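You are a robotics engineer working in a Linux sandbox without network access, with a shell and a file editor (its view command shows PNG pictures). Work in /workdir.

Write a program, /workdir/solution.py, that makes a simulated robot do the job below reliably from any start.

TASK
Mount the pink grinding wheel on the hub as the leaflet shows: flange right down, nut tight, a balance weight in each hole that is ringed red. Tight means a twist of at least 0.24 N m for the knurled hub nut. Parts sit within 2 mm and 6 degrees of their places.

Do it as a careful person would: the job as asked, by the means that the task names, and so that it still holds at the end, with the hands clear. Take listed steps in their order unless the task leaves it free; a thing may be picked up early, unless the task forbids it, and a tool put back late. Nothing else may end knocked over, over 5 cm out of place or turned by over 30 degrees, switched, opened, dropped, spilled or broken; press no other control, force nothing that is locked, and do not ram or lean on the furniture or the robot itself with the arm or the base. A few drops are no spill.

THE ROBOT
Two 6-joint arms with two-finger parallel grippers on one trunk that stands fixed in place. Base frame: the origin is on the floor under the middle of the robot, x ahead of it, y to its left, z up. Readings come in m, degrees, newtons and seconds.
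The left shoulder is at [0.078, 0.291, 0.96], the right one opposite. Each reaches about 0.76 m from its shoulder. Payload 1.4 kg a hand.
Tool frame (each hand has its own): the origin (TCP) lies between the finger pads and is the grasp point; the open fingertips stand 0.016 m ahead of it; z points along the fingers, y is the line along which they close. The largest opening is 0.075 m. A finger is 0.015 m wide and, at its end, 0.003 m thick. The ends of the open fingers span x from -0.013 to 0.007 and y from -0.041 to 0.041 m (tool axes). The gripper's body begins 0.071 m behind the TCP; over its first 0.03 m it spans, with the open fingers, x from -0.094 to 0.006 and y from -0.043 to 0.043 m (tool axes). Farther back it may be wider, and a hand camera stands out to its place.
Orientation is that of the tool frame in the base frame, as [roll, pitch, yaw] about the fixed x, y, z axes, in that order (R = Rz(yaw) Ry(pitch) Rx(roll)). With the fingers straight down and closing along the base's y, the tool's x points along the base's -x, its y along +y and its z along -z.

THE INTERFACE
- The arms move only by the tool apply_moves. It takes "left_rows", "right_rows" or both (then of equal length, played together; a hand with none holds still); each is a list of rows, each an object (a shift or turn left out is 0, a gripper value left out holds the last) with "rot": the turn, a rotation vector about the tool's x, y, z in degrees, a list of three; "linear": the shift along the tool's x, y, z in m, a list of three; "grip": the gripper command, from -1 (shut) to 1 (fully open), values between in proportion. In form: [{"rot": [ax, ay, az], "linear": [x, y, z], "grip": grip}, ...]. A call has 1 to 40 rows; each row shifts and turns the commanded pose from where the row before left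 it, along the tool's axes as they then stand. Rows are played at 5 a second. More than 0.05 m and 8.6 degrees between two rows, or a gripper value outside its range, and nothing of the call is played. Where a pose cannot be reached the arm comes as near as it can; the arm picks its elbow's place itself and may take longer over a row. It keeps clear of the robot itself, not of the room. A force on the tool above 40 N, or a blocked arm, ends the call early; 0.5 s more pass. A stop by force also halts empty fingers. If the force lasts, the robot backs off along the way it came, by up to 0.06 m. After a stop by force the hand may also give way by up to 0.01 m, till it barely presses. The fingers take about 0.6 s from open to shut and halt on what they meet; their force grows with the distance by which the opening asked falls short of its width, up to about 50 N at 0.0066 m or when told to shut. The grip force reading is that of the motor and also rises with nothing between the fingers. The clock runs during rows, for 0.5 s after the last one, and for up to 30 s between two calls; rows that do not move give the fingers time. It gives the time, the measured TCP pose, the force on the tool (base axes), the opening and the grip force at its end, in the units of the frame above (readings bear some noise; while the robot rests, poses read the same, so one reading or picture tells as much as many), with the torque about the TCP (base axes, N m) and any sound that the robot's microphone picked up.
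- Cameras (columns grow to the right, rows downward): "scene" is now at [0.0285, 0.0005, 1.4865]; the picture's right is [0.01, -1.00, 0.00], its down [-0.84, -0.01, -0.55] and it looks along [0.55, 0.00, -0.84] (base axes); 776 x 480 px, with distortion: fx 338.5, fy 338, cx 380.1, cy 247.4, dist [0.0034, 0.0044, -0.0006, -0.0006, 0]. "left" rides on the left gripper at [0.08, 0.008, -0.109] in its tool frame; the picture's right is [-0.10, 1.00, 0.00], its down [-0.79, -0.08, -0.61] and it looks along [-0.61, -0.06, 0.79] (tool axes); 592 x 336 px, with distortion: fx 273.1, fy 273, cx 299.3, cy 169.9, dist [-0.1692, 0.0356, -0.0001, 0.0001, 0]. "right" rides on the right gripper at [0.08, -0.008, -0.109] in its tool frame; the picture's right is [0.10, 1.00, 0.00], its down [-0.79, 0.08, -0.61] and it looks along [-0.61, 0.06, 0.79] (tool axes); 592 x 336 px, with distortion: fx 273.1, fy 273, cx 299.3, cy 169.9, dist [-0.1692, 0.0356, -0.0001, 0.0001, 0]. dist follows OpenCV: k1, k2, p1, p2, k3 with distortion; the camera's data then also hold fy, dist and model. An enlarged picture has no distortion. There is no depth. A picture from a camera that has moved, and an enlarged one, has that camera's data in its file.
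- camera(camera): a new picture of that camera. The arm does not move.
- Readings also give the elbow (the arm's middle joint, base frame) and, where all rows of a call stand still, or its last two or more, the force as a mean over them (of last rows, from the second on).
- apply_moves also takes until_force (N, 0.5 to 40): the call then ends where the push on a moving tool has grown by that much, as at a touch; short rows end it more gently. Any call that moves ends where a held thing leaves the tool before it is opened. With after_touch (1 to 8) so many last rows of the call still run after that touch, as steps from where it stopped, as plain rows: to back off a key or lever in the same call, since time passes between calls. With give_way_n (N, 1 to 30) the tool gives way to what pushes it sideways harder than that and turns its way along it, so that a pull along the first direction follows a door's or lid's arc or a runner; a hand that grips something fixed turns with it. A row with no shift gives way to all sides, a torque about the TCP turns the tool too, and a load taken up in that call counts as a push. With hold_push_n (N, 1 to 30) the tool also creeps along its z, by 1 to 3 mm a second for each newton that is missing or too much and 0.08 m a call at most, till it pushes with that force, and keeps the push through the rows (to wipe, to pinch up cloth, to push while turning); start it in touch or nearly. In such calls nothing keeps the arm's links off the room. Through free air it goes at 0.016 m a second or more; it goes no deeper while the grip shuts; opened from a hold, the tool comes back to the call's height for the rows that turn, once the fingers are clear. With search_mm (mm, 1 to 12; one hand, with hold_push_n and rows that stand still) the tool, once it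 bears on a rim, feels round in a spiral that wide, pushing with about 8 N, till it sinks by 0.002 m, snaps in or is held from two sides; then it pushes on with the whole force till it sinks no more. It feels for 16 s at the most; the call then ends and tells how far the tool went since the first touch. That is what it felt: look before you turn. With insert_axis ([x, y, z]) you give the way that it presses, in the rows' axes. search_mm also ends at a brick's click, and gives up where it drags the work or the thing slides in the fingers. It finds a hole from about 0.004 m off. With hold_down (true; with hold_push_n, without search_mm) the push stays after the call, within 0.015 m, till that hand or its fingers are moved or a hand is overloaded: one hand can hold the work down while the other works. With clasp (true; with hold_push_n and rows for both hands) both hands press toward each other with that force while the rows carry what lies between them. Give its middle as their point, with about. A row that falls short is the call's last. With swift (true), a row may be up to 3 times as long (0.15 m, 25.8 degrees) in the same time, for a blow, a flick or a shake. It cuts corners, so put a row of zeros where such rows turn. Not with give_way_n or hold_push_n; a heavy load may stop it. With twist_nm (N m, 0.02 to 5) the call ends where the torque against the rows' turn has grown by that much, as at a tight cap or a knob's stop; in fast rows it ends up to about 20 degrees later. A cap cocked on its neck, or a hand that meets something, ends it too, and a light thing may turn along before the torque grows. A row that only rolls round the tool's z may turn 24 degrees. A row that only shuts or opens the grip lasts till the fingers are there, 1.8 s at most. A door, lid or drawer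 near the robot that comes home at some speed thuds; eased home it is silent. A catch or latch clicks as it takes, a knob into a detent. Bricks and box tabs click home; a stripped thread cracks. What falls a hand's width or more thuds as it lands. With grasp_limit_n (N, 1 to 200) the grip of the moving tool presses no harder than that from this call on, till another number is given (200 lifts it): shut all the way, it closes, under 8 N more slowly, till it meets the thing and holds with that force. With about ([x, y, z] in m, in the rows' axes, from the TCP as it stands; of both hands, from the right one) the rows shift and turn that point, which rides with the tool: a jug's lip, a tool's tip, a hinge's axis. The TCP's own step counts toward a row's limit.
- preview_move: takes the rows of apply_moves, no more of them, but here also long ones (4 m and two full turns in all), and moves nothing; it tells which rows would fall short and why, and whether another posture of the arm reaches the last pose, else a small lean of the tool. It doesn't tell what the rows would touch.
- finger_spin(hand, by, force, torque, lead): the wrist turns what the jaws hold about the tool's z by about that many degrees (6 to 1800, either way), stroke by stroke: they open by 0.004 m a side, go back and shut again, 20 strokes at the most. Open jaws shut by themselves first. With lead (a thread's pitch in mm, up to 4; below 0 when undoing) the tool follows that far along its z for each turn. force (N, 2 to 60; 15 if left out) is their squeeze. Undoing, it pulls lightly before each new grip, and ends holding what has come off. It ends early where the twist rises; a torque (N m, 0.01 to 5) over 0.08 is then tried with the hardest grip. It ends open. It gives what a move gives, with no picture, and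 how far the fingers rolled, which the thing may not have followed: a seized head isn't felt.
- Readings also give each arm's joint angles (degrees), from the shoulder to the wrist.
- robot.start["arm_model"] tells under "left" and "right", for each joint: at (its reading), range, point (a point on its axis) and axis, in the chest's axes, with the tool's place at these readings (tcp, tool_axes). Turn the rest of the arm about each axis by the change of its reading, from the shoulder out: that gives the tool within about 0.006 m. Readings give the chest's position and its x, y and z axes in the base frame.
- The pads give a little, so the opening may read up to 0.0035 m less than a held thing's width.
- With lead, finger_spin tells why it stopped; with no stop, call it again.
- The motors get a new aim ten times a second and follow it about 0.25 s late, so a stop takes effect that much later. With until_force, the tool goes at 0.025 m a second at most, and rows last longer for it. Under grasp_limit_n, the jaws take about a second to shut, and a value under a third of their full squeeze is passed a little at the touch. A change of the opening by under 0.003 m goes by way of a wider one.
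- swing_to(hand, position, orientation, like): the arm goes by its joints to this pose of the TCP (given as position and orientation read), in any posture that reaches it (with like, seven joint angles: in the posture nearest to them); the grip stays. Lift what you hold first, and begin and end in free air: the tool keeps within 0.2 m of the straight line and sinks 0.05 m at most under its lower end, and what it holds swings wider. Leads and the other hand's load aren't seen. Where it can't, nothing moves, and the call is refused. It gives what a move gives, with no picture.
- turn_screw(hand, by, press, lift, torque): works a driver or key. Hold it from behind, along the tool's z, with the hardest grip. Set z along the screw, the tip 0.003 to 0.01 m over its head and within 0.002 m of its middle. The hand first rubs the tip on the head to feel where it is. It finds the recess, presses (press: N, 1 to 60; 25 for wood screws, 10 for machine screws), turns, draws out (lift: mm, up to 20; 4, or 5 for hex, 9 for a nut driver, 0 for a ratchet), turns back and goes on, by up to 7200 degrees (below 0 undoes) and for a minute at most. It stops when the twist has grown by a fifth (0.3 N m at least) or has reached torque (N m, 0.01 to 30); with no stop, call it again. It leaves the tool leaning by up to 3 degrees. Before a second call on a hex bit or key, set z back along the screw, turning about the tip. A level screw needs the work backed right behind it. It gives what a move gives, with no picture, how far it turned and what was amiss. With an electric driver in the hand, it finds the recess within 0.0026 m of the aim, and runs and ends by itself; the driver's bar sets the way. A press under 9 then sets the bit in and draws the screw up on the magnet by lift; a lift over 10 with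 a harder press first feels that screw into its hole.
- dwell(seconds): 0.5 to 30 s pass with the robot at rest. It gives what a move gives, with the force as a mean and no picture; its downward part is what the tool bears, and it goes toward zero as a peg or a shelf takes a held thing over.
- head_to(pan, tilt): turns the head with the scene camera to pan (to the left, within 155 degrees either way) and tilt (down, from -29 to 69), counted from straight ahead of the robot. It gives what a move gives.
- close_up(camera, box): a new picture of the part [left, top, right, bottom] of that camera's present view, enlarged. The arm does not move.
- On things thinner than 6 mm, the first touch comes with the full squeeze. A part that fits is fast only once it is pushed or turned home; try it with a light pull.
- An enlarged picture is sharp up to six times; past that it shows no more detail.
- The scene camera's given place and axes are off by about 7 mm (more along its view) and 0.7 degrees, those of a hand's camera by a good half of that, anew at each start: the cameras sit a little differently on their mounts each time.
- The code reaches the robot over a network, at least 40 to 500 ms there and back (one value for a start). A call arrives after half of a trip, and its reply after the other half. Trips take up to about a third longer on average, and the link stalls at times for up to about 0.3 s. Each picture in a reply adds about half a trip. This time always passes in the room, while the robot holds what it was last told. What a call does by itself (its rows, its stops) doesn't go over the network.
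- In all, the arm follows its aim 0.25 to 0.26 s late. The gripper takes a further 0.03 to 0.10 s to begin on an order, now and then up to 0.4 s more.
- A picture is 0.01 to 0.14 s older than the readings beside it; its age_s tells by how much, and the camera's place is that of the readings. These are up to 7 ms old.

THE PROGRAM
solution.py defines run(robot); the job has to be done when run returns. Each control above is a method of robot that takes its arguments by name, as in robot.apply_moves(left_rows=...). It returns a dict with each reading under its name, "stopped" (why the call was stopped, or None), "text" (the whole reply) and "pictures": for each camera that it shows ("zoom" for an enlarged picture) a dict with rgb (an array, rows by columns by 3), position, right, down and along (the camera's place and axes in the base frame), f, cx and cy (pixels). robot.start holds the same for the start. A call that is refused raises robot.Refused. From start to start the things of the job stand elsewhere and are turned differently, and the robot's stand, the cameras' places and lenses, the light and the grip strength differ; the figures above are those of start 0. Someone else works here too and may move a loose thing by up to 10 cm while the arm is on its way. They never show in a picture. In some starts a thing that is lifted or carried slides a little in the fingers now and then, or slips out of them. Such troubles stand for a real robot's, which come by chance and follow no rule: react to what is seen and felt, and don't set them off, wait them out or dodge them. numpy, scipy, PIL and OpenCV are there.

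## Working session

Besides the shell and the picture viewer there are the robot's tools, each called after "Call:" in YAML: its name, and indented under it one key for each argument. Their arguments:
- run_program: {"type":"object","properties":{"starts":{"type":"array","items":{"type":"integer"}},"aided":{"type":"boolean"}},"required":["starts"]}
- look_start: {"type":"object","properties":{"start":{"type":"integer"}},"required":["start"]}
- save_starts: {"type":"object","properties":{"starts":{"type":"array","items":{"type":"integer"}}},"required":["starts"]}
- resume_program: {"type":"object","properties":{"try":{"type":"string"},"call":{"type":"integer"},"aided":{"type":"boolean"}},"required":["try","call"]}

Start 0 reads:
t: 0.0
left_position: [0.2965, 0.1507, 1.0149]
left_orientation: [-178.4, 0.3, 179.2]
left_wrist_force: [-0.2, 0.5, -0.4]
left_moment: [-0.05, -0.01, -0.01]
left_grip_width: 0.0749
left_grasp_force: 0.1
left_joint angles: [27.5, 9.6, 0.0, 86.2, 83.2, 88.7, 26.7]
left_elbow: [0.1178, 0.2705, 1.2183]
right_position: [0.2986, -0.1486, 1.014]
right_orientation: [179.2, 0.3, -179.1]
right_wrist_force: [0.5, -0.4, -0.3]
right_moment: [0.02, 0.01, 0.01]
right_grip_width: 0.075
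right_grasp_force: 0.0
right_joint angles: [28.0, 10.6, 0.0, 85.2, 83.6, 89.4, 27.1]
right_elbow: [0.1188, -0.2703, 1.2187]
chest position: [-0.0, -0.0001, 0.9598]
chest axes: [[1.0, -0.0004, 0.0], [0.0004, 1.0, 0.0], [0.0, 0.0, 1.0]]
head pan, tilt: [0.4, 56.9]
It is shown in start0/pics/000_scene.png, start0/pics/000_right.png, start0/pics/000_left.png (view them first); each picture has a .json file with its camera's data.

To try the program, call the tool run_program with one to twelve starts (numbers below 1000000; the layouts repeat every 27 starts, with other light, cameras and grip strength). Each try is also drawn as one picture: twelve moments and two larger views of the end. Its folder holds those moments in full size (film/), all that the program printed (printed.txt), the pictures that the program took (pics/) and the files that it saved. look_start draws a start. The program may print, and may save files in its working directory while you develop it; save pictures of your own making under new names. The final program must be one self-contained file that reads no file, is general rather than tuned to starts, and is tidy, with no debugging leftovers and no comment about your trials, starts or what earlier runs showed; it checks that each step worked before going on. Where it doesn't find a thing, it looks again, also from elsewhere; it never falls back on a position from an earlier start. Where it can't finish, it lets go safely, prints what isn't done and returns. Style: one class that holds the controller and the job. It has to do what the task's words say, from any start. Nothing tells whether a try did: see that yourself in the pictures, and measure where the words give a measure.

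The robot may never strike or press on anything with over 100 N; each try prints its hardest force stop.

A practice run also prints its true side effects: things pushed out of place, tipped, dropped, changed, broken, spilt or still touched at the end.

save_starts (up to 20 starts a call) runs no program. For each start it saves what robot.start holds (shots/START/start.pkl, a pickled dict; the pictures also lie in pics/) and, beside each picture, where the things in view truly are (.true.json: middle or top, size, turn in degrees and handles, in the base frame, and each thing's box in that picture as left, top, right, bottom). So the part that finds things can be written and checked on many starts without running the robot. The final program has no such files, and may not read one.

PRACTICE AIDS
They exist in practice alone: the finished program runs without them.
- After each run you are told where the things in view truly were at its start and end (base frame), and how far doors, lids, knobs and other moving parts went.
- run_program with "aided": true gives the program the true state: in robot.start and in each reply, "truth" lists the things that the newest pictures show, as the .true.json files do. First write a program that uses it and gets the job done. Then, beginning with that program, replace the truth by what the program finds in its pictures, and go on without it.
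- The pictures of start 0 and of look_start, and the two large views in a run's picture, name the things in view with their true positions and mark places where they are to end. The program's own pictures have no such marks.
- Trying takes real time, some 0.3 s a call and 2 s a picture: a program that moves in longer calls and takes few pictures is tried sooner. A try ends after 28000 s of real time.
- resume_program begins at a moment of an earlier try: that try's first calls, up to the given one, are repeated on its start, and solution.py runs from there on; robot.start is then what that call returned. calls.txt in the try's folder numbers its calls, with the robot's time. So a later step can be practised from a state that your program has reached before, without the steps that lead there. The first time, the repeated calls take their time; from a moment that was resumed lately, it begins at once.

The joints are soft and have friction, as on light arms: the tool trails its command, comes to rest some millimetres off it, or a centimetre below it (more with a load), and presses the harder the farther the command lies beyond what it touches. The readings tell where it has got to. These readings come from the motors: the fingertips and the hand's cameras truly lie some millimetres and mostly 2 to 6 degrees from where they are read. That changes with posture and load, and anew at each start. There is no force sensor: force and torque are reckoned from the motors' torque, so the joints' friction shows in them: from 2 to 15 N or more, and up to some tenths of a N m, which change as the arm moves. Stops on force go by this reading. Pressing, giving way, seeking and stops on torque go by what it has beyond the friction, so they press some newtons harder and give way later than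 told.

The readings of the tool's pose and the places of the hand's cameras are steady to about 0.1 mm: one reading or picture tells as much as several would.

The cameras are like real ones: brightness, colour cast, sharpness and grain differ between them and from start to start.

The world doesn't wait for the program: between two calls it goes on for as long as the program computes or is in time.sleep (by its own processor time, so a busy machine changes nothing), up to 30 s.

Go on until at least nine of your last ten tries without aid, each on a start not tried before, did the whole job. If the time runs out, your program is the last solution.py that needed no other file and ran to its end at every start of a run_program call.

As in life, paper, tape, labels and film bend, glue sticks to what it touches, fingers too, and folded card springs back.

```bash
cd /workdir; ls -laR . | head -50; cat start0/pics/*.json; nproc; free -g; python3 -c "import cv2, numpy, scipy; print(cv2.__version__, numpy.__version__, scipy.__version__)"
```

```text
.:
total 16
drwxr-xr-x  4 agent agent 4096 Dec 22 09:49 .
drwxr-xr-x 22 root  root  4096 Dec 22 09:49 ..
drwxr-xr-x  2 agent agent 4096 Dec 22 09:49 pics
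drwxr-xr-x  3 agent agent 4096 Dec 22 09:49 start0

./pics:
total 8
drwxr-xr-x 2 agent agent 4096 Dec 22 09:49 .
drwxr-xr-x 4 agent agent 4096 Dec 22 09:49 ..

./start0:
total 12
drwxr-xr-x 3 agent agent 4096 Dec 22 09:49 .
drwxr-xr-x 4 agent agent 4096 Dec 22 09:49 ..
drwxr-xr-x 2 agent agent 4096 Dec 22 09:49 pics

./start0/pics:
total 936
drwxr-xr-x 2 agent agent   4096 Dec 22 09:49 .
drwxr-xr-x 3 agent agent   4096 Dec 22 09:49 ..
-rw-r--r-- 1 agent agent    278 Jan  1  1970 000_left.json
-rw-r--r-- 1 agent agent 242477 Jan  1  1970 000_left.png
-rw-r--r-- 1 agent agent    278 Jan  1  1970 000_right.json
-rw-r--r-- 1 agent agent 247630 Jan  1  1970 000_right.png
-rw-r--r-- 1 agent agent    274 Jan  1  1970 000_scene.json
-rw-r--r-- 1 agent agent 439609 Jan  1  1970 000_scene.png
{"position": [0.215, 0.1615, 1.1251], "right": [0.1114, 0.9934, -0.0272], "down": [0.7818, -0.0708, 0.6196], "along": [0.6135, -0.0903, -0.7845], "f": 273.1, "cx": 299.3, "cy": 169.9, "fy": 273.0, "dist": [-0.1692, 0.0356, -0.0001, 0.0001, 0], "model": "radial", "age_s": 0.028}{"position": [0.2185, -0.1603, 1.1232], "right": [-0.1132, 0.9935, 0.0133], "down": [0.7816, 0.0807, 0.6185], "along": [0.6134, 0.0804, -0.7857], "f": 273.1, "cx": 299.3, "cy": 169.9, "fy": 273.0, "dist": [-0.1692, 0.0356, -0.0001, 0.0001, 0], "model": "radial", "age_s": 0.028}{"position": [0.0285, 0.0005, 1.4865], "right": [0.0063, -1.0, 0.0], "down": [-0.8377, -0.0052, -0.5461], "along": [0.5461, 0.0034, -0.8377], "f": 338.5, "cx": 380.1, "cy": 247.4, "fy": 338.0, "dist": [0.0034, 0.0044, -0.0006, -0.0006, 0], "model": "radial", "age_s": 0.026}2
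               total        used        free      shared  buff/cache   available
Mem:               3           0           3           0           0           3
Swap:              0           0           0
4.12.0 2.3.5 1.16.1
```

View /workdir/start0/pics/000_scene.png

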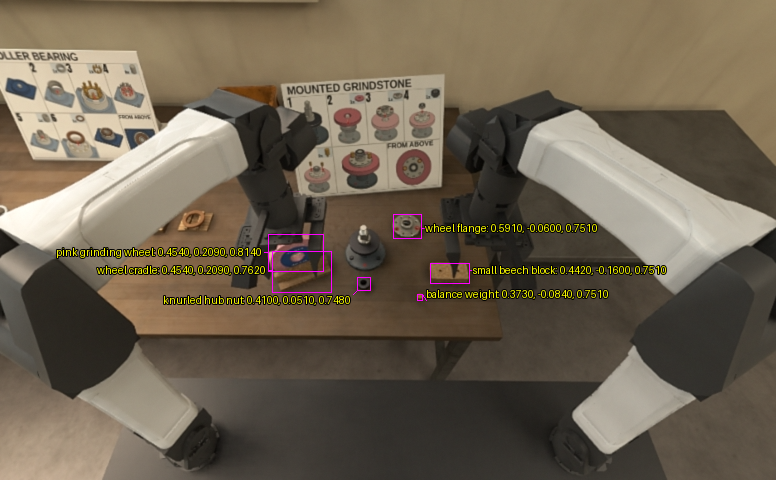

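View /workdir/start0/pics/000_right.png

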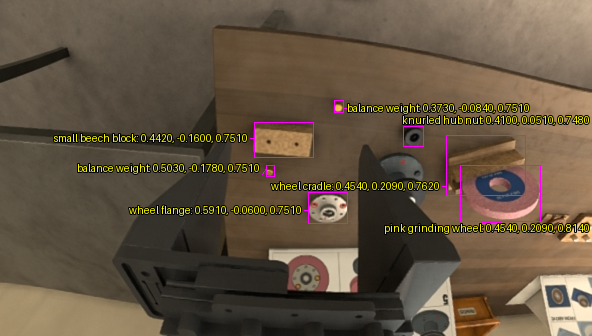

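View /workdir/start0/pics/000_left.png

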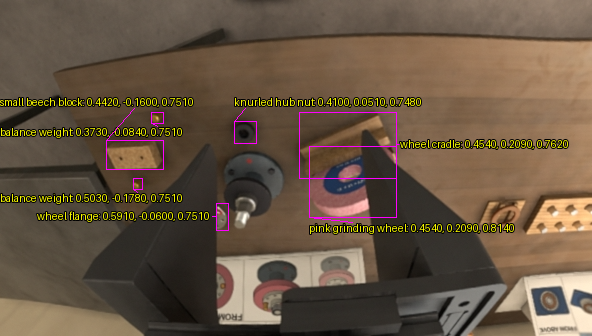

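Call:
save_starts:
  starts: [0,1,2,3,4,5,6,7,8,9,10,11,12,13]

```text
shots/0: start.pkl, pics/000_scene.true.json, pics/000_right.true.json, pics/000_left.true.json
shots/1: start.pkl, pics/000_scene.true.json, pics/000_right.true.json, pics/000_left.true.json
shots/2: start.pkl, pics/000_scene.true.json, pics/000_right.true.json, pics/000_left.true.json
shots/3: start.pkl, pics/000_scene.true.json, pics/000_right.true.json, pics/000_left.true.json
shots/4: start.pkl, pics/000_scene.true.json, pics/000_right.true.json, pics/000_left.true.json
shots/5: start.pkl, pics/000_scene.true.json, pics/000_right.true.json, pics/000_left.true.json
shots/6: start.pkl, pics/000_scene.true.json, pics/000_right.true.json, pics/000_left.true.json
shots/7: start.pkl, pics/000_scene.true.json, pics/000_right.true.json, pics/000_left.true.json
shots/8: start.pkl, pics/000_scene.true.json, pics/000_right.true.json, pics/000_left.true.json
shots/9: start.pkl, pics/000_scene.true.json, pics/000_right.true.json, pics/000_left.true.json
shots/10: start.pkl, pics/000_scene.true.json, pics/000_right.true.json, pics/000_left.true.json
shots/11: start.pkl, pics/000_scene.true.json, pics/000_right.true.json, pics/000_left.true.json
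shots/12: start.pkl, pics/000_scene.true.json, pics/000_right.true.json, pics/000_left.true.json
shots/13: start.pkl, pics/000_scene.true.json, pics/000_right.true.json, pics/000_left.true.json
```

Call:
look_start:
  start: 1

```text
t: 0.0
left_position: [0.2927, 0.1676, 1.0143]
left_orientation: [179.7, 1.1, 179.2]
left_wrist_force: [0.5, -0.7, -0.3]
left_moment: [-0.02, 0.04, 0.0]
left_grip_width: 0.0752
left_grasp_force: 0.1
left_joint angles: [26.1, 7.2, 0.0, 88.9, 83.0, 90.8, 25.3]
left_elbow: [0.1061, 0.2755, 1.2228]
right_position: [0.28, -0.4366, 1.011]
right_orientation: [-179.9, -1.0, 179.2]
right_wrist_force: [0.1, 1.4, 0.0]
right_moment: [0.0, -0.03, -0.05]
right_grip_width: 0.0751
right_grasp_force: 0.1
right_joint angles: [-27.1, 6.6, 0.0, 90.7, 83.5, 90.6, -26.3]
right_elbow: [0.1066, -0.3239, 1.2236]
chest position: [-0.0001, -0.0, 0.9599]
chest axes: [[1.0, 0.0, 0.0], [0.0, 1.0, 0.0], [0.0, 0.0, 1.0]]
head pan, tilt: [15.7, 56.7]
pictures: runs/002_start1/pics/000_scene.png, runs/002_start1/pics/000_right.png, runs/002_start1/pics/000_left.png
```

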